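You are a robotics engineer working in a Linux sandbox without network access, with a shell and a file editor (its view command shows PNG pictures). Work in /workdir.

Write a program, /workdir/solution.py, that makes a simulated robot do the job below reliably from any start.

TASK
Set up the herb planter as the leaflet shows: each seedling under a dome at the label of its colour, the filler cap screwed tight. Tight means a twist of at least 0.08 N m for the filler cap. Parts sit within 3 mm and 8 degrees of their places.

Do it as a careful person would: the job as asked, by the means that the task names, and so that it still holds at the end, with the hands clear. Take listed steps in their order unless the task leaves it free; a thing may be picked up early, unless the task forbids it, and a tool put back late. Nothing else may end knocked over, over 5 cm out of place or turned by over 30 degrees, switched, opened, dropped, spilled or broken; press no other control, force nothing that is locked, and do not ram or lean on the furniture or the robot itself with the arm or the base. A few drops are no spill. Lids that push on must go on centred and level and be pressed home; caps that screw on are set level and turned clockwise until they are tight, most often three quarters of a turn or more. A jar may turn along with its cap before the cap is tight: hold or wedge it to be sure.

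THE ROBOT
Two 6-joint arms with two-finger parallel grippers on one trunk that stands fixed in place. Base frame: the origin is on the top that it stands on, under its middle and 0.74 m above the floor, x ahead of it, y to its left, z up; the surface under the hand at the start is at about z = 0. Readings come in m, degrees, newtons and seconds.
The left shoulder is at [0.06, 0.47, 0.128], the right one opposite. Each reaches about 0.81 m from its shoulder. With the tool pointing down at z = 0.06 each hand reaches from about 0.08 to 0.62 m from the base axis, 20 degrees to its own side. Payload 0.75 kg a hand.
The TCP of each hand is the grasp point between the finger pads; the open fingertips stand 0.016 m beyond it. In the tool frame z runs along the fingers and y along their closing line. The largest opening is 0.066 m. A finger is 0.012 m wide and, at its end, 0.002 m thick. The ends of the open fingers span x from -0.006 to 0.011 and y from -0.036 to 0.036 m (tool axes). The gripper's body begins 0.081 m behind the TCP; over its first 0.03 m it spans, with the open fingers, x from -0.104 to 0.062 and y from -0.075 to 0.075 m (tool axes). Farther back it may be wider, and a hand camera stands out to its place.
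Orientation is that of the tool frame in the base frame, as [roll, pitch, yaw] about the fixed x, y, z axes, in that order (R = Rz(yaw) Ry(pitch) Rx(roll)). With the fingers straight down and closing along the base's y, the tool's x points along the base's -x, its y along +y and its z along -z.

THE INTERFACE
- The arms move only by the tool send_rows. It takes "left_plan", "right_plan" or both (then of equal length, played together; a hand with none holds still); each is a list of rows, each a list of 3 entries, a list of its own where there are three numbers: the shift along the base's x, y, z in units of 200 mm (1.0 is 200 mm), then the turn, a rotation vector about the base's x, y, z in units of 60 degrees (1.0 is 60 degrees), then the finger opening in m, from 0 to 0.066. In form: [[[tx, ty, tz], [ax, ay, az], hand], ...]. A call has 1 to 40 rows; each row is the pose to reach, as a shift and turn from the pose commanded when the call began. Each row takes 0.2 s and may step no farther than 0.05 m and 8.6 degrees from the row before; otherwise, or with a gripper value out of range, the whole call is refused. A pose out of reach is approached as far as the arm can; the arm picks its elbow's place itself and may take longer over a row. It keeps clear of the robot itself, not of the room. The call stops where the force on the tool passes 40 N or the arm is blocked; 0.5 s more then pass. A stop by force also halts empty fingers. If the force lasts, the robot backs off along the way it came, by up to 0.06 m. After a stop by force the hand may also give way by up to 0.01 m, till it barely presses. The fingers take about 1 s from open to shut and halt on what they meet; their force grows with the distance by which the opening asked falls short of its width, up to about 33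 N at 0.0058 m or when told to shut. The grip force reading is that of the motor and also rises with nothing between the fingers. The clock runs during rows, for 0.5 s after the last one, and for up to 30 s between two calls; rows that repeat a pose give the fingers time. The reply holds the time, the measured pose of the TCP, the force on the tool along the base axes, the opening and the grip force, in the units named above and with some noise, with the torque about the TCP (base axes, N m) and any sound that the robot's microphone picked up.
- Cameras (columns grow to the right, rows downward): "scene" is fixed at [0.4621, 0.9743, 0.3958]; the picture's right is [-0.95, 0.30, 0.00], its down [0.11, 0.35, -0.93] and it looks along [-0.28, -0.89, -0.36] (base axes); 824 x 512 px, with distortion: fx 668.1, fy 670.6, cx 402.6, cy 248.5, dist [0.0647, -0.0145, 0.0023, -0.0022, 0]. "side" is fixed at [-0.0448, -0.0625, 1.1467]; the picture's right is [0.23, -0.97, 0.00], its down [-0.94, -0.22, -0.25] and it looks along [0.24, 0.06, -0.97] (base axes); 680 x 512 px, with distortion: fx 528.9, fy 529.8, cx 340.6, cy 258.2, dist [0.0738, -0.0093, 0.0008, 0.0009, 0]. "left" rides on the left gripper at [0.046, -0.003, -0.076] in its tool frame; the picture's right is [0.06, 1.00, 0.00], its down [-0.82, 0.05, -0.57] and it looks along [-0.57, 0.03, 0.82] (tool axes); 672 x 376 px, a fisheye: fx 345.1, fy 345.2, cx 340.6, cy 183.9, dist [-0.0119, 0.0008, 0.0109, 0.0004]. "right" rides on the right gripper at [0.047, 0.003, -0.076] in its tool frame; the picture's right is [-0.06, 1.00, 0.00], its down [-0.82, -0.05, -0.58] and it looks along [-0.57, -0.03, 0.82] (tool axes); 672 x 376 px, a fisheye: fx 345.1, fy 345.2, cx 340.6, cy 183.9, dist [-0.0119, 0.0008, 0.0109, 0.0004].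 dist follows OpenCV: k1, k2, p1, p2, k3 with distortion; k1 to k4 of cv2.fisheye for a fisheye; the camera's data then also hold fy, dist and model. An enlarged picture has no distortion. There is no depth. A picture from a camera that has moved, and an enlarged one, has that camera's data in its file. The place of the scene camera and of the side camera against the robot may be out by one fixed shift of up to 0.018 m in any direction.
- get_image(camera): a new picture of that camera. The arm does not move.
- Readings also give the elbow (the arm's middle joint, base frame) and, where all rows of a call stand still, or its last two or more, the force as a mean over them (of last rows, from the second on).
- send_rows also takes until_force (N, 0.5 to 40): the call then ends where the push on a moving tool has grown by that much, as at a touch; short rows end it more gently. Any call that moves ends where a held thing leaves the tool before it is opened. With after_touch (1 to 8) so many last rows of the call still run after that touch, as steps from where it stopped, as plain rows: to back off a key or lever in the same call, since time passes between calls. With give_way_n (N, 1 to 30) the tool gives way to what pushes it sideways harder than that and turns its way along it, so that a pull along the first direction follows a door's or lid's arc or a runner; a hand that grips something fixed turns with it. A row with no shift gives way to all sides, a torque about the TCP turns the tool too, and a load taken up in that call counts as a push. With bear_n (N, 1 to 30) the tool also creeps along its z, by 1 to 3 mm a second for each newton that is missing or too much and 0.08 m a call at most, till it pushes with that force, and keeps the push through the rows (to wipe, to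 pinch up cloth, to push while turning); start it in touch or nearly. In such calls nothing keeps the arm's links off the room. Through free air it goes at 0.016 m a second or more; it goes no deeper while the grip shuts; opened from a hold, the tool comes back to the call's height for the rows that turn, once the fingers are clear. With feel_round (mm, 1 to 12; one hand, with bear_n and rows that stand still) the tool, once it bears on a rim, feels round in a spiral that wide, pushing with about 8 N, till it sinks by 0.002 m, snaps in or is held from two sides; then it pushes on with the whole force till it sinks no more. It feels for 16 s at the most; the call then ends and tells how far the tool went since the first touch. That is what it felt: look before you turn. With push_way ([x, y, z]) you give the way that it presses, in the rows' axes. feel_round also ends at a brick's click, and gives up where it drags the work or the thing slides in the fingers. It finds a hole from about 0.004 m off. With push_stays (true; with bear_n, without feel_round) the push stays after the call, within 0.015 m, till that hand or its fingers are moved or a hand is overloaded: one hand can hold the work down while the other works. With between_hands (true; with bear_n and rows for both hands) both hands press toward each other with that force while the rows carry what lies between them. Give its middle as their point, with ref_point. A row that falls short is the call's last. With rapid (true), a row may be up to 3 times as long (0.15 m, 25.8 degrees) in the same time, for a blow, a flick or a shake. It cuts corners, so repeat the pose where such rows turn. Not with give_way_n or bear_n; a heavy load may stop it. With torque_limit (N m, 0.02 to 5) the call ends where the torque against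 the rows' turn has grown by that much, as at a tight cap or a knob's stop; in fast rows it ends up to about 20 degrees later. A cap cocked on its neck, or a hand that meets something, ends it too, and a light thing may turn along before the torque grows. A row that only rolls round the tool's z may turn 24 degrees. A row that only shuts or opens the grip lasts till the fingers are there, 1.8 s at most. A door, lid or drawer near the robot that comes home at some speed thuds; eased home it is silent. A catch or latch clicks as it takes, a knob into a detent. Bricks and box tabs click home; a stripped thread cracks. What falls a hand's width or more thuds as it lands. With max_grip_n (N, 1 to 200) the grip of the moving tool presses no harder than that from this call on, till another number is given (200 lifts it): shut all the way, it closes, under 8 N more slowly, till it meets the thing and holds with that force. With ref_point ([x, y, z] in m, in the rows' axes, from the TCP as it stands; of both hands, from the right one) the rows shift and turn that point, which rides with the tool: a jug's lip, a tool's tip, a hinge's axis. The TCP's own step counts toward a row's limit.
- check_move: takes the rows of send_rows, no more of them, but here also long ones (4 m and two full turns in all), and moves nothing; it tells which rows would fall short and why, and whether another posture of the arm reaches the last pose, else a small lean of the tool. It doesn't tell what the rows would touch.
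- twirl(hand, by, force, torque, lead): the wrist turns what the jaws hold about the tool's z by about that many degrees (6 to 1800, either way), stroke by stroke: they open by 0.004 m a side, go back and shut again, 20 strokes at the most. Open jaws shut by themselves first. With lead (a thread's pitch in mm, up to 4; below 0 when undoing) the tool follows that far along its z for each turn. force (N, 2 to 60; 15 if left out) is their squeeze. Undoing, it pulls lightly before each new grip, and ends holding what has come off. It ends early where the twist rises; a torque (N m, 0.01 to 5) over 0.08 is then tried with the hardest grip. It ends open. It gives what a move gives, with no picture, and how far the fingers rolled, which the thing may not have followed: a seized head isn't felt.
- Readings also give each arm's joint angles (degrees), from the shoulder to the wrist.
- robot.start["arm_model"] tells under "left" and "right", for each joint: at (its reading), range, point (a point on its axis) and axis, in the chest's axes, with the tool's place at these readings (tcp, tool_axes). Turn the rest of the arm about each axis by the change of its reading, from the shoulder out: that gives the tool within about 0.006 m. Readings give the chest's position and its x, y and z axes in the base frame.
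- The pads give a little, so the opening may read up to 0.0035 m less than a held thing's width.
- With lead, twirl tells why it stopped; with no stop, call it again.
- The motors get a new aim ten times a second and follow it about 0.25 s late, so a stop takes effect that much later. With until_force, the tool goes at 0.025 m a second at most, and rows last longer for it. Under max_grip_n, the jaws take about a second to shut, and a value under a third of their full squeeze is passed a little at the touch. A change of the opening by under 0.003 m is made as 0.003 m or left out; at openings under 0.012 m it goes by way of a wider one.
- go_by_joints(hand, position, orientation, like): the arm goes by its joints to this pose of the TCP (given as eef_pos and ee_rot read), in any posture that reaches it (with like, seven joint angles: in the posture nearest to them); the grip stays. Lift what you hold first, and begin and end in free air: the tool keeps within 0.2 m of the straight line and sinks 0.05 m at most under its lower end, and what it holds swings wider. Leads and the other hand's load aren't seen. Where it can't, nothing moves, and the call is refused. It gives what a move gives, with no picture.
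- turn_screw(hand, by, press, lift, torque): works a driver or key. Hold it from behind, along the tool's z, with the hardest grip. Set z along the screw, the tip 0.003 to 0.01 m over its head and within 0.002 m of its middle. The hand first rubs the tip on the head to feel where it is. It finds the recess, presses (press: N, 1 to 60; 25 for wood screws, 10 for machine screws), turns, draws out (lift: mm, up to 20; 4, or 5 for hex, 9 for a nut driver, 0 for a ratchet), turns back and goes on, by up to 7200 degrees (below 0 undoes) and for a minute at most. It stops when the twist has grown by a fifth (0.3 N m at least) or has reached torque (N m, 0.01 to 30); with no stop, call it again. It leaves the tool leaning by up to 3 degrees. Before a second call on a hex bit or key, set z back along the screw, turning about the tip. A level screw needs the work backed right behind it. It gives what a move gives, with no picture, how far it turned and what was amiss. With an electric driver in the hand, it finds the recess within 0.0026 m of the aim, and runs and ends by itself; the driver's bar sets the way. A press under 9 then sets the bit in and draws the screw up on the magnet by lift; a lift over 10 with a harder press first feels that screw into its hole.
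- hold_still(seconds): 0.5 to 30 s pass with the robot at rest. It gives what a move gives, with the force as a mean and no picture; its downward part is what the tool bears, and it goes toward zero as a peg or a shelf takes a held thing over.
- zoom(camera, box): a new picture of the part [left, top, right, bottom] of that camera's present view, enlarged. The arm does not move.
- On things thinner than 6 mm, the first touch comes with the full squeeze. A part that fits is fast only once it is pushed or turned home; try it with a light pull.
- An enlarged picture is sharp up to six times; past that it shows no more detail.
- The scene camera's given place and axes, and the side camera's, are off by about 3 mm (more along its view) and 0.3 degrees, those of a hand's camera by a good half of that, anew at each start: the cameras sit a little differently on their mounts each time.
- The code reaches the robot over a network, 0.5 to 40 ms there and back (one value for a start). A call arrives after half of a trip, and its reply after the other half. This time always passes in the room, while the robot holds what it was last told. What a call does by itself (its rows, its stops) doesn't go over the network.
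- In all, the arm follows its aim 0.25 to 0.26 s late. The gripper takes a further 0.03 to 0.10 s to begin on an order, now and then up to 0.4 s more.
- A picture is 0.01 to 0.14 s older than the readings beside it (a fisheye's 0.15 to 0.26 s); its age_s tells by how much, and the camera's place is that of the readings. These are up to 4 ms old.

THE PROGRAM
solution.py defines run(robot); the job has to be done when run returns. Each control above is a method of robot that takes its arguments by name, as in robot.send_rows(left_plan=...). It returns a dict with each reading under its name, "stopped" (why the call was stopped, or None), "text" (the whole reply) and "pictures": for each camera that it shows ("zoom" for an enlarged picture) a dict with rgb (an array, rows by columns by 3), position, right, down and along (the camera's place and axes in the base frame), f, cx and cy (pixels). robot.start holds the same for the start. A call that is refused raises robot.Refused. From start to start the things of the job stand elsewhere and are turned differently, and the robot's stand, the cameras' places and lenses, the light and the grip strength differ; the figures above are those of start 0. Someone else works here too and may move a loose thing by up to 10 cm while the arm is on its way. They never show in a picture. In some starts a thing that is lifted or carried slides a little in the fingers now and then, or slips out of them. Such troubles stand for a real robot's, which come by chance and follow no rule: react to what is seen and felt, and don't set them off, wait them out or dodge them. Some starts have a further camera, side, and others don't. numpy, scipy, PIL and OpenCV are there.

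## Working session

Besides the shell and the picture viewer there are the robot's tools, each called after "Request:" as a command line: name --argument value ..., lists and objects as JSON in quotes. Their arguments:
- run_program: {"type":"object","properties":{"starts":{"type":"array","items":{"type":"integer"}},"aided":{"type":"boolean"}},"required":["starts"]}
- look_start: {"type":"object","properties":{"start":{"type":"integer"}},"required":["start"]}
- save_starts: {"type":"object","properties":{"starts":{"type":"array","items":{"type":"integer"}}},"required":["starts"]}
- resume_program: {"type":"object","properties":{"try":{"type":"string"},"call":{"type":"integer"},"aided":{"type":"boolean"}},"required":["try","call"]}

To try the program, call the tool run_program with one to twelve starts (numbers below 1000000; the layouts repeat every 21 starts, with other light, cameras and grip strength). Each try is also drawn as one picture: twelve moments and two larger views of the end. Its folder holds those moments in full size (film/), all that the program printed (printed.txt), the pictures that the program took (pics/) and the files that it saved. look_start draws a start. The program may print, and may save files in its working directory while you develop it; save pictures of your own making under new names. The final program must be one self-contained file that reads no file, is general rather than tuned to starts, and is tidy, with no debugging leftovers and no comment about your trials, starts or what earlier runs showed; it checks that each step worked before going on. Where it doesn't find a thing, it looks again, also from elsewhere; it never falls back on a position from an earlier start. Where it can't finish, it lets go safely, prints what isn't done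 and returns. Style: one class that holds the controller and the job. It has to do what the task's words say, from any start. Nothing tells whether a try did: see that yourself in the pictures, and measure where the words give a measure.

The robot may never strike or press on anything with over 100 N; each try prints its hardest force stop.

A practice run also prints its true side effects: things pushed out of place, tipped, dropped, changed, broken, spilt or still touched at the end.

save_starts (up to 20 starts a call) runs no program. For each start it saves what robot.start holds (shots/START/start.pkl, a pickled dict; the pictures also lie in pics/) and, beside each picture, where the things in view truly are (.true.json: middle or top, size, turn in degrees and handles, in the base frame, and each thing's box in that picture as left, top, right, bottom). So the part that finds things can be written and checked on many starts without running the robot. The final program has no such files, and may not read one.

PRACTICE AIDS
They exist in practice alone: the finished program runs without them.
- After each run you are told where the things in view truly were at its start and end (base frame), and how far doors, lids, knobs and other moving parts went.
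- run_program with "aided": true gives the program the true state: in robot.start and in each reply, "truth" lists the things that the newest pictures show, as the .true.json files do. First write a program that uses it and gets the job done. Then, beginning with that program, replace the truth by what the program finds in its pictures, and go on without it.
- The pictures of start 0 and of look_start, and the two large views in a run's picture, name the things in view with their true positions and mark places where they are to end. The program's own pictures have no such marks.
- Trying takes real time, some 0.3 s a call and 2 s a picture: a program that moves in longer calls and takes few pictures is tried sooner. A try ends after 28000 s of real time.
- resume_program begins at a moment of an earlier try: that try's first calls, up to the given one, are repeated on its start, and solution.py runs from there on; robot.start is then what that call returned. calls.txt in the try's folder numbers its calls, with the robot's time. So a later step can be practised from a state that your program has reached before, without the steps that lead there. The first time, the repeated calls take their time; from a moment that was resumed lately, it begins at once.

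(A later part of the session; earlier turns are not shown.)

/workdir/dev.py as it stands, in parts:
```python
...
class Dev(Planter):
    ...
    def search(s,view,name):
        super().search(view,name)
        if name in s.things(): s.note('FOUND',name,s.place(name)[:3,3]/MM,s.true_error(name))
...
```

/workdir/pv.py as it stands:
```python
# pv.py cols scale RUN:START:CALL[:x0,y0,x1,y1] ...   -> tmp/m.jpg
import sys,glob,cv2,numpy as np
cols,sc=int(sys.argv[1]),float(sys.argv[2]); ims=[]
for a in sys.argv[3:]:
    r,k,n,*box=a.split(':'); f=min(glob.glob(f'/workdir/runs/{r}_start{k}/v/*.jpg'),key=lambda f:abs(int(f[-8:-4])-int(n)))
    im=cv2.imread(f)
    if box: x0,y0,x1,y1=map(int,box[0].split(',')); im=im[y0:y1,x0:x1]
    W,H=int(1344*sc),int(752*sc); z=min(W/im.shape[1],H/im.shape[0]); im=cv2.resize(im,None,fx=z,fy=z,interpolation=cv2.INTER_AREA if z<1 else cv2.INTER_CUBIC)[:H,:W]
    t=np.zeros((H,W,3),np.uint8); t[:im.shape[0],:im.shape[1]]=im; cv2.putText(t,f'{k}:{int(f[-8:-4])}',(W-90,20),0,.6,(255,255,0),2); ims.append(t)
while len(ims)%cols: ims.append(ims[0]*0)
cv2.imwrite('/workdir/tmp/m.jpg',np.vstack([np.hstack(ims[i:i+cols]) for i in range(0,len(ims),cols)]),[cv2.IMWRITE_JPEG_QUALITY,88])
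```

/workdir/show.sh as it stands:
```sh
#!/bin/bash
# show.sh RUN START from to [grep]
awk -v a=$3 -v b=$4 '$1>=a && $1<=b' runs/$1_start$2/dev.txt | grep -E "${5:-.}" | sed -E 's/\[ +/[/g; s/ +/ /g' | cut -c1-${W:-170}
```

```bash
cd /workdir; W=170 ./show.sh 023 95 0 9999 'SABOTAGE|FOUND fallen|TROUBLE|FAILED|PLAN|DONE'; echo; W=190 ./show.sh 025 100 0 9999 'SABOTAGE|FALLEN|FOUND|TROUBLE|FAILED|PLAN|DONE| float ' | head -70
```

```text
 321 896 1 PLAN cup 3 left lean 15 w 51 z 46 cost 0.7 None
 329 922 17 SABOTAGE cup 3 [182.80 86.99 79.53] tilt 26
 330 924 18 TROUBLE sabotage
 340 954 43 FOUND fallen cup 3 [45.98 82.03 48.12] err [-1.95 1.05 0.12] tilt 179.8/180
 340 954 49 PLAN cup 3 left lean 60 w 44 z 26 cost 9.8 ([0.08, 0.21], 72)
 343 974 56 TROUBLE the cup 3 is not where it was
 351 998 78 FOUND fallen cup 3 [46.30 80.75 48.07] err [-1.69 -0.28 0.07] tilt 179.9/180
 351 998 87 PLAN cup 3 left lean -45 w 44 z 26 cost 10.1 ([0.08, 0.21], 72)
 370 1055 124 PLAN cup 3 left lean -38 w 51 z 46 cost 2.1 None
 392 1112 160 DONE cup 3 [0.39 0.36 0.15] [0.02 0.02 0.12] {'name': 'planting cup', 'centre': [0.275, -0.072, 0.066], 'size': [0.058, 0.058, 0.048], 'yaw': -60.0, 'tilt':

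 44 166 0 STATE before float 44
 51 191 12 float True sh 0.97 len 42 shown 1.00 chi 0.2 d [0.14 -0.13 -0.00] [-0.16 -0.01 0.00] err [3.03 -2.71 -0.50] tilt 0.0/0
 53 197 16 float True sh 0.96 len 20 shown 0.55 chi 0.5 d [-0.23 -0.00 -0.18] [0.14 0.20 0.01] err [2.97 -2.76 -0.50] tilt 0.0/0
 54 197 18 PLAN float right lean 0 w 8 z 74 cost 0.0 None
 56 202 21 float True sh 0.98 len 52 shown 1.00 chi 0.4 d [-0.08 0.06 0.29] [0.01 0.24 -0.00] err [2.99 -2.74 -0.50] tilt 0.0/0
 58 204 24 float True sh 0.97 len 64 shown 1.00 chi 0.3 d [-0.14 0.04 0.21] [0.10 0.03 -0.00] err [3.03 -2.71 -0.49] tilt 0.1/0
 63 218 33 SABOTAGE float [324.14 -268.17 98.36] tilt 18
 64 219 34 TROUBLE sabotage
 65 221 35 DROPPED float [324.17 -267.79 98.33]
 69 234 41 FALLEN? float
 69 234 47 float True sh 0.91 len 40 shown 1.00 chi 0.1 d [-0.01 -0.18 -0.36] [-4.34 0.03 -0.00] err [2.50 -1.10 -2.11] tilt 96.2/97
 72 248 55 float True sh 0.99 len 90 shown 0.53 chi 1.2 d [0.22 3.22 -1.00] [0.65 -0.05 0.00] err [3.51 -0.87 0.17] tilt 96.8/97
 75 255 60 float True sh 0.94 len 104 shown 0.66 chi 3.0 d [0.79 0.39 -0.10] [-0.61 0.13 0.01] err [3.49 -1.19 0.41] tilt 96.5/97
 75 255 60 FOUND fallen float [278.80 -269.02 14.18] err [3.62 -1.01 -0.02] tilt 96.7/97
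 75 255 65 PLAN float left lean 68 w 8 z 74 cost inf None
 75 255 65 PLAN dome 1 right lean 0 w 14 z 64 cost 0.0 None
 77 268 71 float True sh 0.97 len 60 shown 0.60 chi 1.2 d [0.29 -0.12 -0.05] [0.14 -0.06 0.01] err [3.59 -1.12 -0.02] tilt 96.7/97
 79 270 73 float True sh 0.99 len 57 shown 0.52 chi 2.3 d [0.25 -0.40 -0.06] [0.21 -0.08 0.01] err [3.50 -1.19 -0.07] tilt 96.7/97
 94 302 94 TROUBLE no way to bring the float to its place
 97 313 99 FALLEN? float
 97 313 106 float True sh 0.96 len 49 shown 1.00 chi 0.0 d [-0.60 -1.62 -0.20] [-0.41 0.14 0.00] err [3.59 -0.90 -2.65] tilt 96.9/97
 100 324 114 float True sh 0.96 len 173 shown 1.00 chi 3.3 d [0.30 3.20 0.61] [-1.67 0.21 -0.02] err [2.78 -1.29 1.02] tilt 96.0/97
 103 331 120 float True sh 0.98 len 164 shown 1.00 chi 0.2 d [0.18 0.50 0.18] [0.33 -0.05 -0.00] err [2.60 -1.40 1.30] tilt 96.3/97
 103 331 120 FOUND fallen float [277.88 -269.08 14.37] err [2.68 -1.12 0.26] tilt 96.6/97
 103 331 125 PLAN float left lean 68 w 8 z 74 cost inf None
 103 331 125 TROUBLE no way to bring the float to its place
 105 340 129 FALLEN? float
 105 340 138 float True sh 0.98 len 50 shown 1.00 chi 0.0 d [-0.44 -0.73 0.06] [-0.51 0.28 -0.00] err [2.43 0.23 -3.53] tilt 94.6/97
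 108 354 146 float True sh 0.92 len 166 shown 1.00 chi 8.6 d [1.97 5.66 0.40] [-5.11 1.47 -0.03] err [2.68 -1.40 2.02] tilt 94.2/97
 111 361 152 float True sh 0.96 len 162 shown 1.00 chi 4.4 d [0.95 0.81 -0.04] [2.04 -0.79 0.00] err [2.83 -1.43 1.25] tilt 96.1/97
 111 361 152 FOUND fallen float [277.90 -269.13 14.34] err [2.70 -1.20 0.25] tilt 96.6/97
 111 361 156 PLAN float left lean 68 w 8 z 74 cost inf None
 111 361 156 TROUBLE no way to bring the float to its place
 113 369 160 FALLEN? float
 113 369 167 float True sh 1.00 len 50 shown 1.00 chi 0.0 d [-0.03 0.14 -0.19] [-0.21 0.07 -0.00] err [2.54 -1.12 -2.84] tilt 97.1/97
 116 383 176 float True sh 0.96 len 171 shown 1.00 chi 3.2 d [0.11 2.34 -0.42] [-2.31 0.49 -0.02] err [2.88 -1.28 0.18] tilt 95.7/97
 119 390 182 float True sh 0.98 len 165 shown 1.00 chi 3.1 d [0.62 1.46 0.41] [0.68 -0.08 -0.00] err [2.44 -1.62 0.84] tilt 96.3/97
 119 390 182 FOUND fallen float [277.67 -269.38 14.27] err [2.47 -1.43 0.15] tilt 96.6/97
 119 390 187 PLAN float left lean 68 w 8 z 74 cost inf None
 119 390 187 TROUBLE no way to bring the float to its place
 121 400 191 FALLEN? float
 121 400 197 float True sh 0.80 len 40 shown 1.00 chi 0.3 d [0.45 3.71 -2.99] [-3.07 -2.40 -0.00] err [0.93 -2.07 -5.91] tilt 97.2/97
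 124 414 205 float True sh 0.93 len 167 shown 1.00 chi 5.3 d [-0.95 5.18 -1.88] [-4.45 0.39 -0.01] err [2.52 -1.32 0.66] tilt 95.5/97
 127 421 211 float True sh 0.98 len 166 shown 1.00 chi 2.5 d [0.55 1.30 0.11] [0.90 -0.09 -0.00] err [2.30 -1.54 0.83] tilt 96.3/97
 127 421 211 FOUND fallen float [277.52 -269.31 14.27] err [2.33 -1.39 0.15] tilt 96.6/97
 127 421 215 PLAN float left lean 68 w 8 z 74 cost inf None
 127 421 215 TROUBLE no way to bring the float to its place
 129 430 220 FALLEN? float
 129 430 229 float True sh 0.99 len 50 shown 1.00 chi 0.0 d [-0.03 -0.06 -0.07] [0.68 -0.28 0.00] err [3.28 -1.27 -2.04] tilt 98.4/97
 132 443 236 float True sh 0.97 len 175 shown 1.00 chi 3.1 d [-0.38 1.55 0.65] [-1.37 0.45 -0.01] err [2.61 -1.12 -0.20] tilt 97.2/97
 135 450 242 float True sh 0.99 len 167 shown 1.00 chi 1.8 d [0.56 0.93 0.15] [-0.76 0.22 -0.01] err [2.23 -1.56 0.78] tilt 96.5/97
 135 450 242 FOUND fallen float [277.56 -269.31 14.27] err [2.37 -1.36 0.11] tilt 96.7/97
 135 450 246 PLAN float left lean 68 w 8 z 74 cost inf None
 135 450 246 TROUBLE no way to bring the float to its place
 137 460 250 FALLEN? float
 139 466 254 FALLEN? float
 141 474 259 FALLEN? float
 145 493 270 FALLEN? float
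 147 498 275 FALLEN? float
 149 507 281 FALLEN? float
 151 514 286 FALLEN? float
 153 520 291 FALLEN? float
 155 525 296 FALLEN? float
 158 536 302 FALLEN? float
 160 540 305 FALLEN? float
 162 545 309 FALLEN? float
 166 560 317 FALLEN? float
 168 565 321 FALLEN? float
 170 574 331 FALLEN? float
 173 586 338 FALLEN? float
```

```bash
cd /workdir; W=190 ./show.sh 026 102 0 9999 'SABOTAGE|FOUND|TROUBLE|FAILED|PLAN|DONE| post |grip ' | head -90
```

```text
 402 1061 0 STATE before post 402
 402 1061 0 PLAN post right lean 0 w 12 z 137 cost 0.1 None
 406 1080 9 post True sh 0.96 len 90 shown 0.89 chi 1.6 d [-0.27 0.75 0.58] [0.15 0.17 -0.29] err [-4.38 -3.59 0.28] tilt 0.1/0 yaw -0.3
 408 1082 11 post True sh 0.98 len 107 shown 0.89 chi 1.4 d [-0.16 0.27 0.68] [0.05 0.18 -0.06] err [-4.41 -3.60 0.35] tilt 0.1/0 yaw -0.3
 410 1087 13 grip right 0.0000 width 10.8
 412 1092 16 SABOTAGE post [398.05 -424.31 96.86] tilt 13
 413 1093 16 grip right 0.0660 width 66.0
 413 1093 16 TROUBLE sabotage
 414 1096 17 grip right 0.0000 width 0.0
 414 1096 17 DROPPED post [398.06 -424.11 97.16]
 415 1097 18 grip right 0.0200 width 20.0
 417 1101 40 post True sh 0.84 len 28 shown 1.00 chi 1.3 d [-1.06 0.79 -2.57] [-1.06 6.89 12.94] err [410.20 -0.83 51.01] tilt 63.8/90 yaw -44.3
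 420 1124 48 post True sh 0.81 len 107 shown 1.00 chi 195.0 d [21.44 5.41 12.83] [-6.36 -5.00 -2.24] err [412.96 -2.49 67.53] tilt 60.7/90 yaw -52.0
 424 1135 54 post True sh 0.63 len 77 shown 0.88 chi 3.8 d [-2.47 1.37 -2.04] [-0.01 -0.83 -0.72] err [416.18 -2.02 65.27] tilt 61.2/90 yaw -53.3
 424 1135 54 FOUND fallen post [753.71 -468.76 32.73] err [416.18 -2.02 65.27] tilt 61.2/90 yaw -53.3
 424 1135 72 PLAN post left lean 68 w 12 z 137 cost inf None
 424 1135 72 TROUBLE no way to bring the post to its place
 426 1155 87 post True sh 0.67 len 60 shown 0.97 chi 2.6 d [5.21 -8.95 -15.53] [1.72 0.94 2.54] err [416.71 -37.05 108.34] tilt 42.6/90 yaw 55.0
 431 1182 97 post True sh 0.74 len 103 shown 0.98 chi 16.1 d [3.28 -0.01 -2.68] [0.33 0.46 -0.93] err [418.90 -36.79 106.20] tilt 42.8/90 yaw 54.8
 435 1193 105 post True sh 0.63 len 69 shown 1.00 chi 6.4 d [-2.09 2.08 -0.86] [0.12 0.57 -1.96] err [417.38 -36.34 106.88] tilt 42.8/90 yaw 53.6
 435 1193 105 FOUND fallen post [739.82 -400.45 54.16] err [417.38 -36.34 106.88] tilt 42.8/90 yaw 53.6
 435 1193 122 PLAN post left lean 68 w 12 z 137 cost inf None
 435 1193 122 TROUBLE no way to bring the post to its place
 438 1220 145 post False sh 0.51 len 33 shown 1.00 chi 6.7 d [-10.33 29.12 -8.48] [5.52 6.78 31.83] err [413.81 -29.94 101.83] tilt 45.9/90 yaw 53.5
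 441 1237 153 post True sh 0.75 len 96 shown 0.99 chi 2.2 d [0.96 -3.16 -12.79] [5.89 2.16 7.74] err [418.86 -28.93 89.46] tilt 49.2/90 yaw 62.0
 445 1248 160 post True sh 0.75 len 96 shown 1.00 chi 996.1 d [-3.94 -8.34 8.91] [6.36 -8.12 -15.03] err [403.08 -40.24 77.37] tilt 57.6/90 yaw 47.4
 445 1248 160 FOUND fallen post [736.89 -395.91 40.56] err [403.08 -40.24 77.37] tilt 57.6/90 yaw 47.4
 445 1248 172 PLAN post right lean 15 w 20 z 137 cost 2.6 None
 447 1266 179 post True sh 0.65 len 45 shown 0.88 chi 8.1 d [-0.00 2.22 -1.47] [0.51 0.84 1.83] err [405.12 -39.93 77.23] tilt 58.0/90 yaw 48.4
 449 1268 181 post True sh 0.58 len 62 shown 1.00 chi 2.0 d [0.05 0.10 0.37] [-0.06 -0.03 -2.31] err [404.69 -39.94 77.50] tilt 58.0/90 yaw 47.5
 453 1275 184 grip right 0.0000 width 0.0
 453 1275 184 TROUBLE the post is not in the grip
 454 1277 185 grip right 0.0200 width 20.0
 455 1279 201 PLAN post right lean -15 w 20 z 137 cost 3.1 None
 458 1306 210 post False sh 0.55 len 76 shown 1.00 chi 4.8 d [0.96 1.63 -0.18] [0.03 0.03 -0.05] err [404.69 -39.94 77.50] tilt 58.0/90 yaw 47.5
 458 1306 210 TROUBLE the post is not where it was
 460 1314 226 post True sh 0.77 len 66 shown 0.82 chi 1.5 d [1.15 3.32 -12.81] [2.42 1.16 -11.40] err [428.14 -93.24 81.12] tilt 93.6/90 yaw 78.9
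 465 1346 240 post True sh 0.66 len 94 shown 1.00 chi 14.8 d [-1.09 -5.92 -0.94] [-3.58 -1.91 -1.19] err [429.70 -94.46 83.00] tilt 89.4/90 yaw 76.0
 470 1367 250 post True sh 0.79 len 109 shown 1.00 chi 2.7 d [0.96 -0.73 0.76] [0.05 0.25 3.41] err [429.84 -94.21 82.35] tilt 89.6/90 yaw 76.3
 470 1367 250 FOUND fallen post [724.43 -585.20 87.83] err [429.84 -94.21 82.35] tilt 89.6/90 yaw 76.3
 470 1367 268 PLAN post left lean 68 w 12 z 137 cost inf None
 470 1367 268 TROUBLE no way to bring the post to its place
 472 1387 281 post False sh 0.54 len 49 shown 1.00 chi 1.4 d [-10.26 -1.26 -10.05] [-1.47 4.31 -14.93] err [417.47 -71.45 117.50] tilt 39.3/90 yaw -12.1
 475 1402 288 post True sh 0.71 len 70 shown 1.00 chi 10.8 d [-35.41 3.74 12.51] [19.33 8.18 -13.54] err [394.27 -51.09 100.95] tilt 47.0/90 yaw -20.3
 478 1405 292 post True sh 0.82 len 62 shown 1.00 chi 27.0 d [-1.42 -3.88 -3.01] [-1.32 -0.25 -3.03] err [393.32 -52.17 98.77] tilt 45.8/90 yaw -22.7
 478 1405 292 FOUND fallen post [738.65 -490.65 48.99] err [393.32 -52.17 98.77] tilt 45.8/90 yaw -22.7
 478 1405 308 PLAN post right lean 7 w 20 z 100 cost 3.2 None
 480 1429 316 post None
 480 1429 316 TROUBLE the post is not where it was
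 483 1440 335 post True sh 0.80 len 56 shown 0.75 chi 2.4 d [13.68 12.85 -2.74] [2.91 -9.87 20.13] err [403.42 1.97 117.92] tilt 58.3/90 yaw -63.7
 486 1457 342 post True sh 0.75 len 79 shown 1.00 chi 15.2 d [-8.37 -5.48 -19.29] [-0.24 0.40 1.57] err [409.30 -5.35 105.56] tilt 57.2/90 yaw -61.8
 491 1478 352 post True sh 0.82 len 109 shown 1.00 chi 49.2 d [-2.33 3.68 -4.91] [0.69 -1.63 4.93] err [415.80 -6.80 102.39] tilt 58.6/90 yaw -59.7
 491 1478 352 FOUND fallen post [734.21 -481.95 66.71] err [415.80 -6.80 102.39] tilt 58.6/90 yaw -59.7
 491 1478 364 PLAN post left lean 68 w 12 z 137 cost inf None
 491 1478 364 TROUBLE no way to bring the post to its place
 494 1506 384 post True sh 0.58 len 28 shown 1.00 chi 3.8 d [4.29 8.41 -7.67] [3.46 5.20 24.92] err [423.20 -19.42 104.24] tilt 59.8/90 yaw -35.1
 497 1518 390 post True sh 0.86 len 100 shown 1.00 chi 37.2 d [-14.16 -5.45 -16.10] [-5.22 -8.90 4.99] err [430.53 -19.10 84.40] tilt 63.0/90 yaw -36.2
 502 1539 399 post True sh 0.79 len 99 shown 0.98 chi 13.4 d [-5.02 2.31 -6.36] [-1.74 -5.95 4.06] err [436.65 -18.36 73.07] tilt 67.0/90 yaw -35.7
 502 1539 399 FOUND fallen post [746.22 -501.51 47.75] err [436.65 -18.36 73.07] tilt 67.0/90 yaw -35.7
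 502 1539 415 PLAN post left lean 68 w 12 z 137 cost inf None
 502 1539 415 TROUBLE no way to bring the post to its place
 504 1559 430 post True sh 0.61 len 45 shown 1.00 chi 1.4 d [-0.01 2.07 3.37] [0.51 0.57 -18.29] err [415.99 -7.95 128.76] tilt 46.3/90 yaw -46.6
 509 1583 440 post True sh 0.65 len 61 shown 1.00 chi 20.1 d [-8.76 -7.09 -8.29] [-0.08 -2.10 -5.97] err [419.58 -6.07 112.04] tilt 48.1/90 yaw -53.8
 514 1605 450 post True sh 0.76 len 101 shown 1.00 chi 22.2 d [2.91 -3.40 6.94] [-0.76 1.33 6.14] err [415.04 -1.43 114.37] tilt 47.7/90 yaw -49.6
 514 1605 450 FOUND fallen post [733.21 -466.86 66.51] err [415.04 -1.43 114.37] tilt 47.7/90 yaw -49.6
 514 1605 467 PLAN post left lean 68 w 12 z 137 cost inf None
 514 1605 467 TROUBLE no way to bring the post to its place
 518 1641 507 post False sh 0.53 len 39 shown 1.00 chi 2.5 d [2.49 -4.45 11.35] [-11.19 -4.84 -6.16] err [-395.99 186.45 63.02] tilt 3.9/90 yaw -42.7
 521 1666 517 post False sh 0.54 len 54 shown 1.00 chi 4.8 d [-10.39 -28.79 -15.35] [-21.00 -3.88 -7.86] err [-395.99 186.45 63.02] tilt 3.9/90 yaw -42.7
 524 1672 522 post False sh 0.49 len 30 shown 1.00 chi 4.2 d [10.78 10.85 -6.43] [16.97 -15.34 0.02] err [-395.99 186.45 63.02] tilt 3.9/90 yaw -42.7
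 524 1672 522 TROUBLE the post is not where it was
 527 1683 548 post True sh 0.75 len 16 shown 1.00 chi 0.1 d [-4.25 0.84 1.01] [0.92 3.52 -1.65] err [-376.30 212.08 53.68] tilt 53.5/90 yaw 58.3
 530 1707 558 post True sh 0.67 len 57 shown 1.00 chi 78.6 d [3.33 -7.03 -26.36] [0.97 6.91 -1.94] err [-404.26 218.36 45.23] tilt 47.5/90 yaw 59.8
 533 1713 563 post False sh 0.53 len 59 shown 1.00 chi 10.7 d [4.41 0.55 1.80] [-1.07 -0.83 2.79] err [-404.26 218.36 45.23] tilt 47.5/90 yaw 59.8
 536 1718 568 post False sh 0.50 len 71 shown 1.00 chi 2.7 d [-2.55 -0.13 -8.57] [-0.13 -0.71 0.68] err [-404.28 218.37 45.21] tilt 47.5/90 yaw 59.8
 536 1718 568 TROUBLE the post is not where it was
 544 1767 606 post True sh 0.63 len 29 shown 0.85 chi 5.1 d [-3.44 40.69 1.05] [14.04 12.88 -1.36] err [426.86 -19.81 62.24] tilt 39.9/90 yaw 80.0
 549 1788 617 post True sh 0.72 len 56 shown 0.83 chi 25.3 d [-3.20 5.67 -4.68] [1.64 3.12 -1.24] err [429.40 -15.79 60.62] tilt 37.2/90 yaw 79.8
 549 1788 617 FOUND fallen post [766.81 -403.58 2.88] err [429.40 -15.79 60.62] tilt 37.2/90 yaw 79.8
 549 1788 617 PLAN post right lean 0 w 12 z 137 cost 2.4 None
 553 1809 625 post False sh 0.44 len 43 shown 0.75 chi 0.6 d [0.57 0.25 -0.52] [0.42 -0.15 1.89] err [429.40 -15.79 60.62] tilt 37.2/90 yaw 79.8
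 553 1809 625 TROUBLE the post is not where it was
 557 1827 653 post True sh 0.69 len 19 shown 0.84 chi 0.1 d [-2.18 0.44 -1.88] [0.44 2.31 -2.74] err [-128.99 305.94 80.01] tilt 75.3/90 yaw -22.1
 560 1850 663 post True sh 0.65 len 78 shown 0.71 chi 2.3 d [4.44 -2.50 -5.60] [-1.29 -2.63 3.76] err [-129.60 300.89 79.31] tilt 77.4/90 yaw -7.8
 563 1858 670 post True sh 0.82 len 77 shown 0.68 chi 199.1 d [2.67 -4.18 -0.30] [-7.91 -0.13 -3.86] err [-122.88 299.30 81.20] tilt 77.6/90 yaw -22.8
 563 1858 670 FOUND fallen post [161.86 -189.17 70.08] err [-122.88 299.30 81.20] tilt 77.6/90 yaw -22.8
 563 1858 688 PLAN post left lean -45 w 12 z 137 cost 3.6 None
 565 1883 696 post True sh 0.63 len 35 shown 0.51 chi 32.6 d [0.83 -1.22 -2.74] [2.19 -0.43 0.21] err [-127.47 297.23 80.97] tilt 77.8/90 yaw -21.6
 567 1886 699 post True sh 0.61 len 51 shown 0.46 chi 11.0 d [1.55 0.09 1.43] [0.56 0.14 0.61] err [-127.34 297.80 82.27] tilt 77.7/90 yaw -20.5
 569 1890 705 TROUBLE the fingers met something at the post
```

```bash
cd /workdir; python3 pv.py 2 0.55 026:102:417 026:102:426 026:102:460 026:102:557; for k in 93 97 103 100 99 102; do echo == $k; awk '/SABOTAGE post/{f=1} /PLAN post/{if(f)exit} f' runs/022_start$k/dev.txt | grep -E ' post ' | sed -E 's/\[ +/[/g; s/ +/ /g' | cut -c1-170; done
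```

```text
== 93
 425 1157 1301 SABOTAGE post [411.43 -516.57 77.23] tilt 25
 427 1160 1303 DROPPED post [411.95 -517.68 77.81]
 430 1171 1367 post False sh 0.49 len 23 shown 0.92 chi 0.7 d [18.82 20.11 -3.77] [10.55 -7.32 1.87] err [-4.91 -20.82 -8.60] tilt 112.1/103 yaw -2.3
 433 1196 1382 post False sh 0.26 len 37 shown 1.00 chi 10.7 d [-32.82 -31.84 -1.08] [-24.85 28.41 42.87] err [-4.91 -20.82 -8.60] tilt 112.1/103 yaw -2.3
 436 1202 1390 post False sh 0.31 len 38 shown 0.94 chi 2.1 d [3.60 1.94 11.94] [-3.91 3.77 4.92] err [-4.91 -20.82 -8.60] tilt 112.1/103 yaw -2.3
 436 1202 1390 TROUBLE the post is not where it was
 438 1207 1473 post False sh 0.34 len 9 shown 1.00 chi 1.9 d [5.75 -11.98 0.72] [-13.13 -4.40 21.62] err [-26.66 -33.11 30.70] tilt 57.0/103 yaw -4.8
 441 1238 1492 post True sh 0.78 len 115 shown 0.95 chi 14.5 d [-10.25 24.32 -45.09] [18.83 7.13 1.48] err [-6.28 -3.55 2.33] tilt 75.7/103 yaw 1.5
 444 1245 1500 post True sh 0.98 len 141 shown 1.00 chi 7.4 d [-0.00 -1.00 0.67] [1.00 0.19 -8.31] err [-3.83 -4.99 0.13] tilt 76.8/103 yaw 0.1
 444 1245 1500 FOUND fallen post [551.87 -384.97 7.92] err [-3.83 -4.99 0.13] tilt 76.8/103 yaw 0.1
== 97
 448 1244 1411 SABOTAGE post [431.70 -414.44 84.30] tilt 19
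 450 1248 1414 DROPPED post [432.10 -415.42 84.83]
 453 1253 1499 post True sh 0.68 len 38 shown 1.00 chi 2.4 d [-1.07 -0.62 11.22] [3.29 0.29 -21.01] err [271.35 22.07 56.30] tilt 58.5/90 yaw -53.1
 457 1282 1512 post False sh 0.27 len 28 shown 0.85 chi 456.1 d [4.31 -13.21 -17.67] [6.92 12.27 -7.00] err [271.34 22.06 56.29] tilt 58.5/90 yaw -53.1
 460 1284 1515 post False sh 0.20 len 16 shown 0.79 chi 143.2 d [10.36 -5.62 -25.03] [0.21 3.48 -1.15] err [271.33 22.06 56.28] tilt 58.5/90 yaw -53.1
 460 1284 1515 TROUBLE the post is not where it was
 462 1289 1592 post True sh 1.00 len 40 shown 0.85 chi 0.0 d [1.81 -0.06 -0.12] [-0.07 -1.50 -0.00] err [-4.28 -1.14 -4.56] tilt 92.4/90 yaw -22.4
 465 1314 1605 post True sh 0.98 len 141 shown 1.00 chi 4.0 d [4.54 -1.57 0.85] [-0.04 1.55 2.78] err [-5.58 -1.97 1.27] tilt 91.1/90 yaw -62.1
 468 1321 1612 post True sh 0.97 len 135 shown 1.00 chi 2.2 d [-0.24 0.53 0.52] [0.46 0.70 0.24] err [-5.96 -1.84 2.11] tilt 90.2/90 yaw -25.4
 468 1321 1612 FOUND fallen post [476.09 -570.90 12.38] err [-5.96 -1.84 2.11] tilt 90.2/90 yaw -25.4
== 103
 426 1155 1290 SABOTAGE post [531.31 -478.28 95.13] tilt 23
 428 1158 1292 DROPPED post [531.97 -477.01 95.18]
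 431 1164 1362 post False sh 0.49 len 7 shown 0.81 chi 0.4 d [4.61 1.99 -0.20] [-3.76 -3.52 1.53] err [265.34 -43.67 32.15] tilt 46.0/107 yaw 27.2
 434 1188 1378 post False sh 0.38 len 36 shown 0.79 chi 3.4 d [30.16 11.87 7.48] [-1.32 -8.28 1.17] err [265.34 -43.67 32.15] tilt 46.0/107 yaw 27.2
 438 1199 1390 post False sh 0.48 len 39 shown 0.78 chi 4.1 d [33.98 -11.01 0.64] [-18.13 -16.32 -12.08] err [265.34 -43.67 32.15] tilt 46.0/107 yaw 27.2
 438 1199 1390 TROUBLE the post is not where it was
 440 1206 1475 post True sh 0.82 len 38 shown 1.00 chi 0.5 d [-6.52 -1.80 -9.33] [-0.48 5.55 2.17] err [-0.40 -28.14 31.53] tilt 44.0/107 yaw -72.2
 443 1234 1490 post False sh 0.53 len 69 shown 1.00 chi 7.5 d [-4.75 1.08 -16.32] [1.19 -3.24 -1.96] err [-0.40 -28.14 31.53] tilt 44.0/107 yaw -72.2
 446 1241 1498 post False sh 0.41 len 36 shown 1.00 chi 387.8 d [8.36 6.18 35.82] [-5.10 4.96 12.42] err [-0.40 -28.06 31.57] tilt 44.0/107 yaw -72.2
 446 1241 1498 TROUBLE the post is not where it was
 448 1248 1580 post True sh 0.90 len 81 shown 1.00 chi 4.7 d [0.29 34.61 -21.74] [26.75 0.18 -0.90] err [-7.30 7.52 0.61] tilt 70.0/107 yaw -1.4
 451 1275 1597 post True sh 0.93 len 129 shown 1.00 chi 31.5 d [1.24 1.58 5.61] [3.52 -0.18 -2.75] err [-1.26 5.34 -0.81] tilt 72.9/107 yaw -2.5
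 454 1282 1603 post False sh 0.45 len 57 shown 0.91 chi 62.3 d [0.98 -3.48 5.94] [2.81 -0.26 -2.73] err [-1.26 5.36 -0.80] tilt 72.9/107 yaw -2.5
 457 1287 1611 post True sh 0.97 len 142 shown 1.00 chi 81.2 d [-0.23 2.60 7.24] [0.23 0.33 6.99] err [5.11 4.01 3.90] tilt 72.4/107 yaw -0.3
 457 1287 1611 FOUND fallen post [383.67 -368.49 8.69] err [5.11 4.01 3.90] tilt 72.4/107 yaw -0.3
== 100
 425 1179 1407 SABOTAGE post [449.50 -471.68 76.90] tilt 13
 427 1183 1409 DROPPED post [449.80 -471.84 77.48]
 430 1187 1484 post True sh 0.77 len 19 shown 0.83 chi 0.1 d [-7.31 -2.53 -1.38] [-0.81 3.29 2.67] err [377.72 58.65 57.07] tilt 58.0/90 yaw 2.5
 433 1208 1495 post True sh 0.68 len 84 shown 0.92 chi 154.8 d [30.55 3.44 -0.84] [-5.43 -9.82 -2.43] err [383.73 44.63 66.15] tilt 56.0/90 yaw -8.1
 437 1219 1504 post False sh 0.51 len 34 shown 0.76 chi 456.8 d [-5.30 10.16 -10.48] [-4.98 1.79 -1.77] err [383.73 44.63 66.15] tilt 56.0/90 yaw -8.1
 442 1238 1515 post False sh 0.31 len 37 shown 0.84 chi 3.2 d [-3.03 1.27 0.24] [0.08 0.47 -0.37] err [383.73 44.63 66.15] tilt 56.0/90 yaw -8.1
 442 1238 1515 TROUBLE the post is not where it was
 445 1248 1589 post True sh 0.74 len 19 shown 0.68 chi 2.6 d [2.89 -0.88 -29.45] [-0.32 -1.86 -1.29] err [103.30 6.22 59.53] tilt 15.4/90 yaw 13.9
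 448 1268 1600 post False sh 0.54 len 46 shown 0.87 chi 7.0 d [8.13 -3.59 -12.92] [-1.55 -2.87 0.33] err [103.34 6.24 59.54] tilt 15.4/90 yaw 13.9
 451 1275 1607 post False sh 0.45 len 22 shown 0.60 chi 30.8 d [-26.10 -0.81 -33.34] [-1.90 11.14 -2.40] err [103.35 6.25 59.55] tilt 15.4/90 yaw 13.9
 451 1275 1607 TROUBLE the post is not where it was
 453 1280 1667 post True sh 1.00 len 76 shown 1.00 chi 0.0 d [-0.12 0.03 -0.02] [0.01 0.05 -0.01] err [-1.02 -5.46 -2.82] tilt 89.6/90 yaw 3.8
 456 1301 1678 post True sh 0.98 len 143 shown 1.00 chi 49.1 d [3.04 -1.29 1.90] [-0.06 0.01 10.05] err [2.09 -4.14 1.02] tilt 88.9/90 yaw -20.8
 459 1306 1683 post True sh 0.97 len 133 shown 1.00 chi 11.6 d [-0.60 -0.30 -1.39] [-0.87 -1.51 2.70] err [0.76 -4.82 -1.63] tilt 90.4/90 yaw 4.5
 459 1306 1683 FOUND fallen post [257.39 -470.73 4.90] err [0.76 -4.82 -1.63] tilt 90.4/90 yaw 4.5
== 99
 435 1125 1308 SABOTAGE post [442.66 -189.19 93.04] tilt 23
 437 1129 1310 DROPPED post [442.43 -188.56 94.69]
 440 1136 1345 post True sh 1.00 len 17 shown 0.57 chi 0.0 d [0.05 1.12 0.80] [1.56 -0.15 -1.37] err [216.98 -139.44 25.37] tilt 57.9/90 yaw 54.8
 443 1157 1356 post False sh 0.13 len 17 shown 1.00 chi 32.7 d [-5.12 9.41 10.15] [-26.63 6.26 -14.09] err [216.98 -139.44 25.37] tilt 57.9/90 yaw 54.8
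 447 1168 1367 post False sh 0.25 len 28 shown 0.72 chi 42.6 d [-3.28 -13.28 -15.90] [6.62 5.11 -10.10] err [216.98 -139.44 25.37] tilt 57.9/90 yaw 54.8
 447 1168 1367 TROUBLE the post is not where it was
 449 1172 1447 post True sh 0.97 len 33 shown 0.52 chi 0.4 d [2.05 -15.15 -2.53] [-5.31 -0.89 -1.70] err [9.59 12.05 -36.64] tilt 83.5/90 yaw 78.2
 452 1198 1465 post True sh 0.91 len 67 shown 0.50 chi 33.3 d [1.13 11.66 16.49] [6.53 0.70 -1.36] err [16.78 -1.05 -32.07] tilt 90.0/90 yaw 78.9
 455 1206 1474 post True sh 0.80 len 68 shown 0.59 chi 25.2 d [-4.70 22.09 -7.75] [4.40 0.48 8.87] err [7.06 3.73 -22.65] tilt 93.9/90 yaw 79.2
 455 1206 1474 FOUND fallen post [447.62 -159.88 20.77] err [7.06 3.73 -22.65] tilt 93.9/90 yaw 79.2
== 102
 413 1094 1250 SABOTAGE post [397.62 -423.07 97.37] tilt 13
 415 1099 1252 DROPPED post [397.85 -422.98 97.42]
 418 1104 1292 post True sh 0.93 len 48 shown 0.69 chi 0.0 d [1.92 1.05 0.03] [0.34 -0.69 0.12] err [-4.69 -4.34 7.72] tilt 86.9/90 yaw 12.8
 421 1124 1303 post True sh 0.73 len 54 shown 0.86 chi 24.5 d [-21.78 -12.17 -14.19] [1.50 -2.69 -0.69] err [10.04 -5.51 -3.24] tilt 86.1/90 yaw 19.7
 424 1130 1311 post True sh 0.96 len 131 shown 0.98 chi 120.4 d [-2.53 6.85 -1.95] [-0.02 -3.02 -11.83] err [3.45 2.95 -2.82] tilt 85.3/90 yaw 11.5
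 424 1130 1311 FOUND fallen post [552.14 -266.08 -3.31] err [3.45 2.95 -2.82] tilt 85.3/90 yaw 11.5
```

View /workdir/tmp/m.jpg

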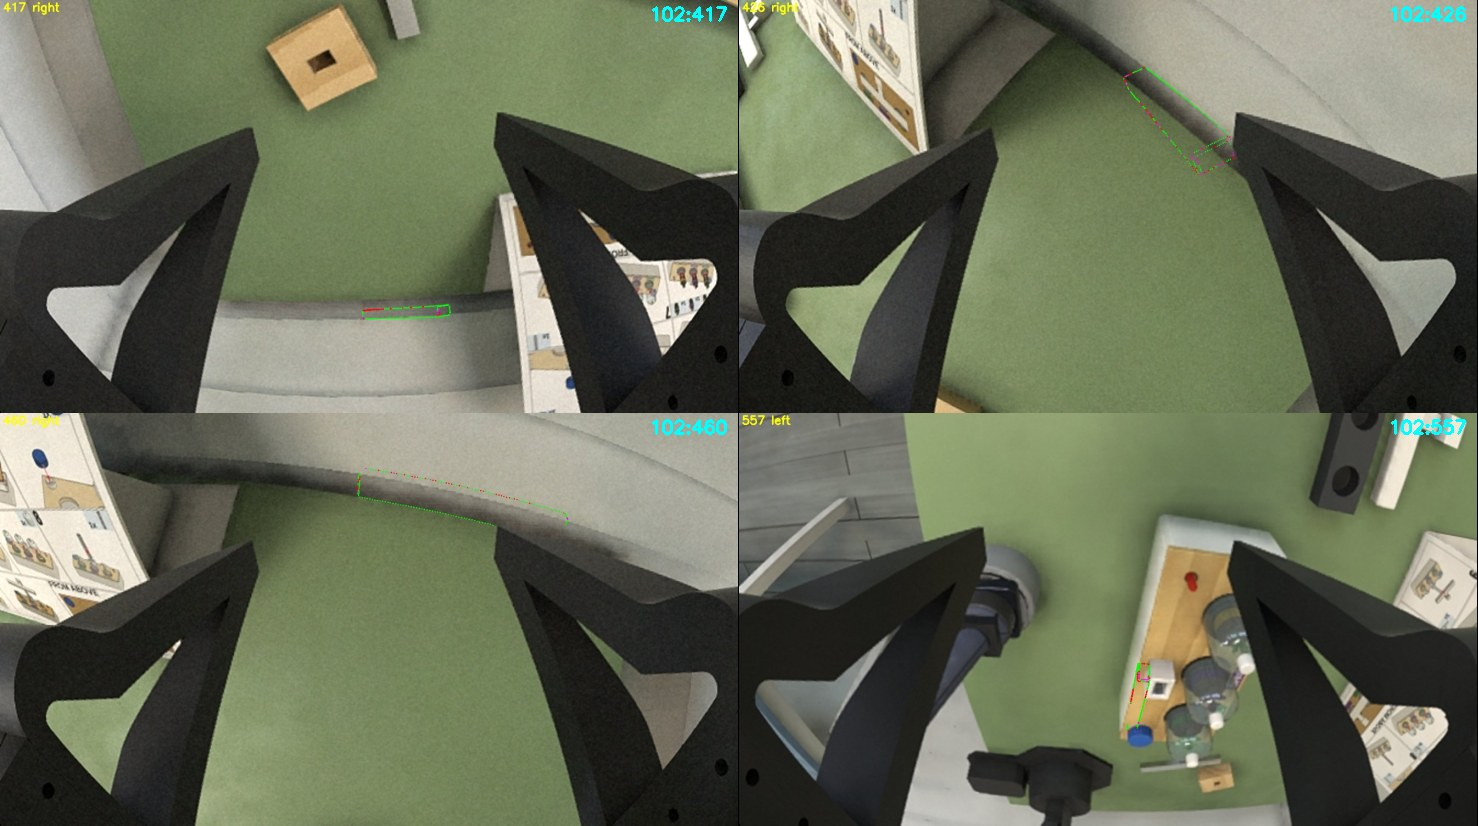

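```bash
cd /workdir; cat > exp/verstats.py <<'EOF'
import glob,re,collections,numpy as np,sys
out=collections.defaultdict(list)
for f in sorted(glob.glob('/workdir/runs/0*_start*/dev.txt')):
    if int(f.split('/')[-2][:3])<int(sys.argv[1]): continue
    name=None; zoom=False
    for l in open(f):
        w=l.split()
        if len(w)<4: continue
        if w[3]=='FALLEN?': name=' '.join(w[4:]); continue
        if w[3] in('FOUND','TROUBLE','PLAN','DONE'): name=None
        if w[3]=='look': zoom='zoom' in l
        if name and zoom and ' '.join(w[3:]).startswith(name+' ') and ' sh ' in l:
            m=re.search(r'sh (\S+) len +(\d+) shown (\S+) chi +(\S+).*err \[(.*?)\] tilt (\S+)/(\S+)',l)
            if not m: continue
            e=np.linalg.norm(np.array(m[5].split(),float)); k=name.split()[0]; k='herb' if k in('green','purple','yellow') else k
            t=abs(abs(float(m[6])-90)-abs(float(m[7])-90))
            out[k,'true' if e<11 and t<9 else 'false'].append(float(m[1]))
for k in sorted(out): print(k,len(out[k]),' '.join('%d'%round(x*100) for x in (sorted(out[k])[:14] if k[1]=='true' else sorted(out[k])[::-1][:14])))
EOF
python3 exp/verstats.py 15; cat src/c_vision.py | sed -n 1,224p | grep -n 'def \|"""' | head -50
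```

```text
('cap', 'false') 1 24
('cap', 'true') 3 64 76 86
('cup', 'false') 11 90 82 52 39 35 33 24 19 17 15 13
('cup', 'true') 34 59 60 64 69 69 72 73 74 75 75 77 77 79 79
('deck', 'true') 12 95 98 98 99 99 99 99 99 99 100 100 100
('dome', 'false') 22 98 90 89 89 81 73 63 62 62 54 43 43 36 36
('dome', 'true') 9 78 89 94 94 95 96 98 99 99
('float', 'false') 1 99
('float', 'true') 37 86 89 91 92 92 93 94 94 94 95 95 96 96 96
('herb', 'false') 1 44
('herb', 'true') 30 84 85 85 85 86 86 86 87 88 88 89 89 90 91
('hood', 'false') 4 40 16 10 7
('hood', 'true') 21 4 79 87 88 91 92 93 93 93 95 98 98 98 99
('post', 'false') 47 91 86 82 82 82 81 80 79 79 76 75 75 75 74
('post', 'true') 18 45 64 69 78 91 93 94 96 97 97 97 97 98 98
8:def table_gain(rgb):
9:    """The gain for each channel that gives the table its nominal colour, or None without enough table."""
16:def likeness(rgb, colour, glare):
17:    """How well pixels match a colour (0 to 1); colour is an id, or ids that broadcast against them. From the
18:    level glare on, a channel is overexposed and tells less."""
29:def colour_map(view, colour):
36:def sample(image, pixels):
41:def entry(piece, eye, points, margin):
42:    """Where the lines from eye through points enter a solid (1 at the point itself, inf for a miss)."""
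51:def contour(model, eye, focal):
52:    """The edge samples that face the eye: the sharp corner's points, the points that show, tangents, the colours
53:    on their left and right, and the length that each stands for (less where another edge is close)."""
87:def visible_edges(view, model, pose, others):
88:    """The model's edge samples that show in a view. pose and the others' poses are in the camera's axes."""
126:def linearise(lens, pose, P):
127:    """Pixels of a model's points and their change with a small motion of the model."""
134:def outline_score(view, at, normal, inner, gap):
135:    """For each row of pixels in at, how well the edge samples there part their colours from the rest."""
145:def rough_fit(view, edges, pose, cov):
146:    """The motion within cov that best lays the edges on their colours, by a search that narrows."""
168:def match_edges(view, edges, uv, reach):
169:    """For each sample, the offset along its normal of the best edge of its colours, and that edge's quality."""
193:def fit(view, model, pose, cov, others=()):
194:    """Fits a model, expected at pose within cov, to a view. Returns the fitted pose, the picture's information
197:    those that pin it in its weakest direction."""
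```

```bash
cd /workdir; W=150 ./show.sh 025 100 136 9999 'look |TROUBLE' | cut -d' ' -f2,5- | tr '\n' ';'; python3 pv.py 3 0.37 025:100:113 025:100:137 025:100:139 025:100:141 025:100:145 025:100:166 025:100:168 025:100:170 025:100:173
```

```text
137 look right tcp [170.67 -183.25 280.05];139 look right tcp [168.20 -97.32 323.56];141 look right tcp [368.59 -161.20 265.15];145 look left tcp [124.54 198.57 286.28];147 look left tcp [239.67 169.57 275.67];149 look left tcp [347.08 95.54 270.71];151 look left tcp [149.50 341.69 288.36];153 look left tcp [280.11 395.46 285.37];155 look left tcp [389.44 328.80 276.58];158 look left tcp [172.95 582.52 286.15];160 look left tcp [328.50 590.18 276.93];162 look left tcp [413.89 570.23 285.41];166 look right tcp [214.40 -472.76 278.35];168 look right tcp [370.79 -425.42 288.38];170 look right tcp [451.80 -404.85 279.69];173 look right tcp [209.50 -348.77 287.24];175 look right tcp [215.87 -351.05 278.61];177 look right tcp [173.76 -333.22 231.61];178 look right zoom tcp [173.79 -333.10 231.68];180 look right tcp [168.40 -210.03 238.32];181 look right zoom tcp [168.69 -210.09 238.27];181 TROUBLE no way to bring the float to its place;183 look right tcp [412.85 -412.83 272.08];183 TROUBLE the float cannot be found;183 TROUBLE the float cannot be found;183 TROUBLE the float cannot be found;183 TROUBLE the float cannot be found;183 TROUBLE the float cannot be found;183 TROUBLE the float cannot be found;
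```

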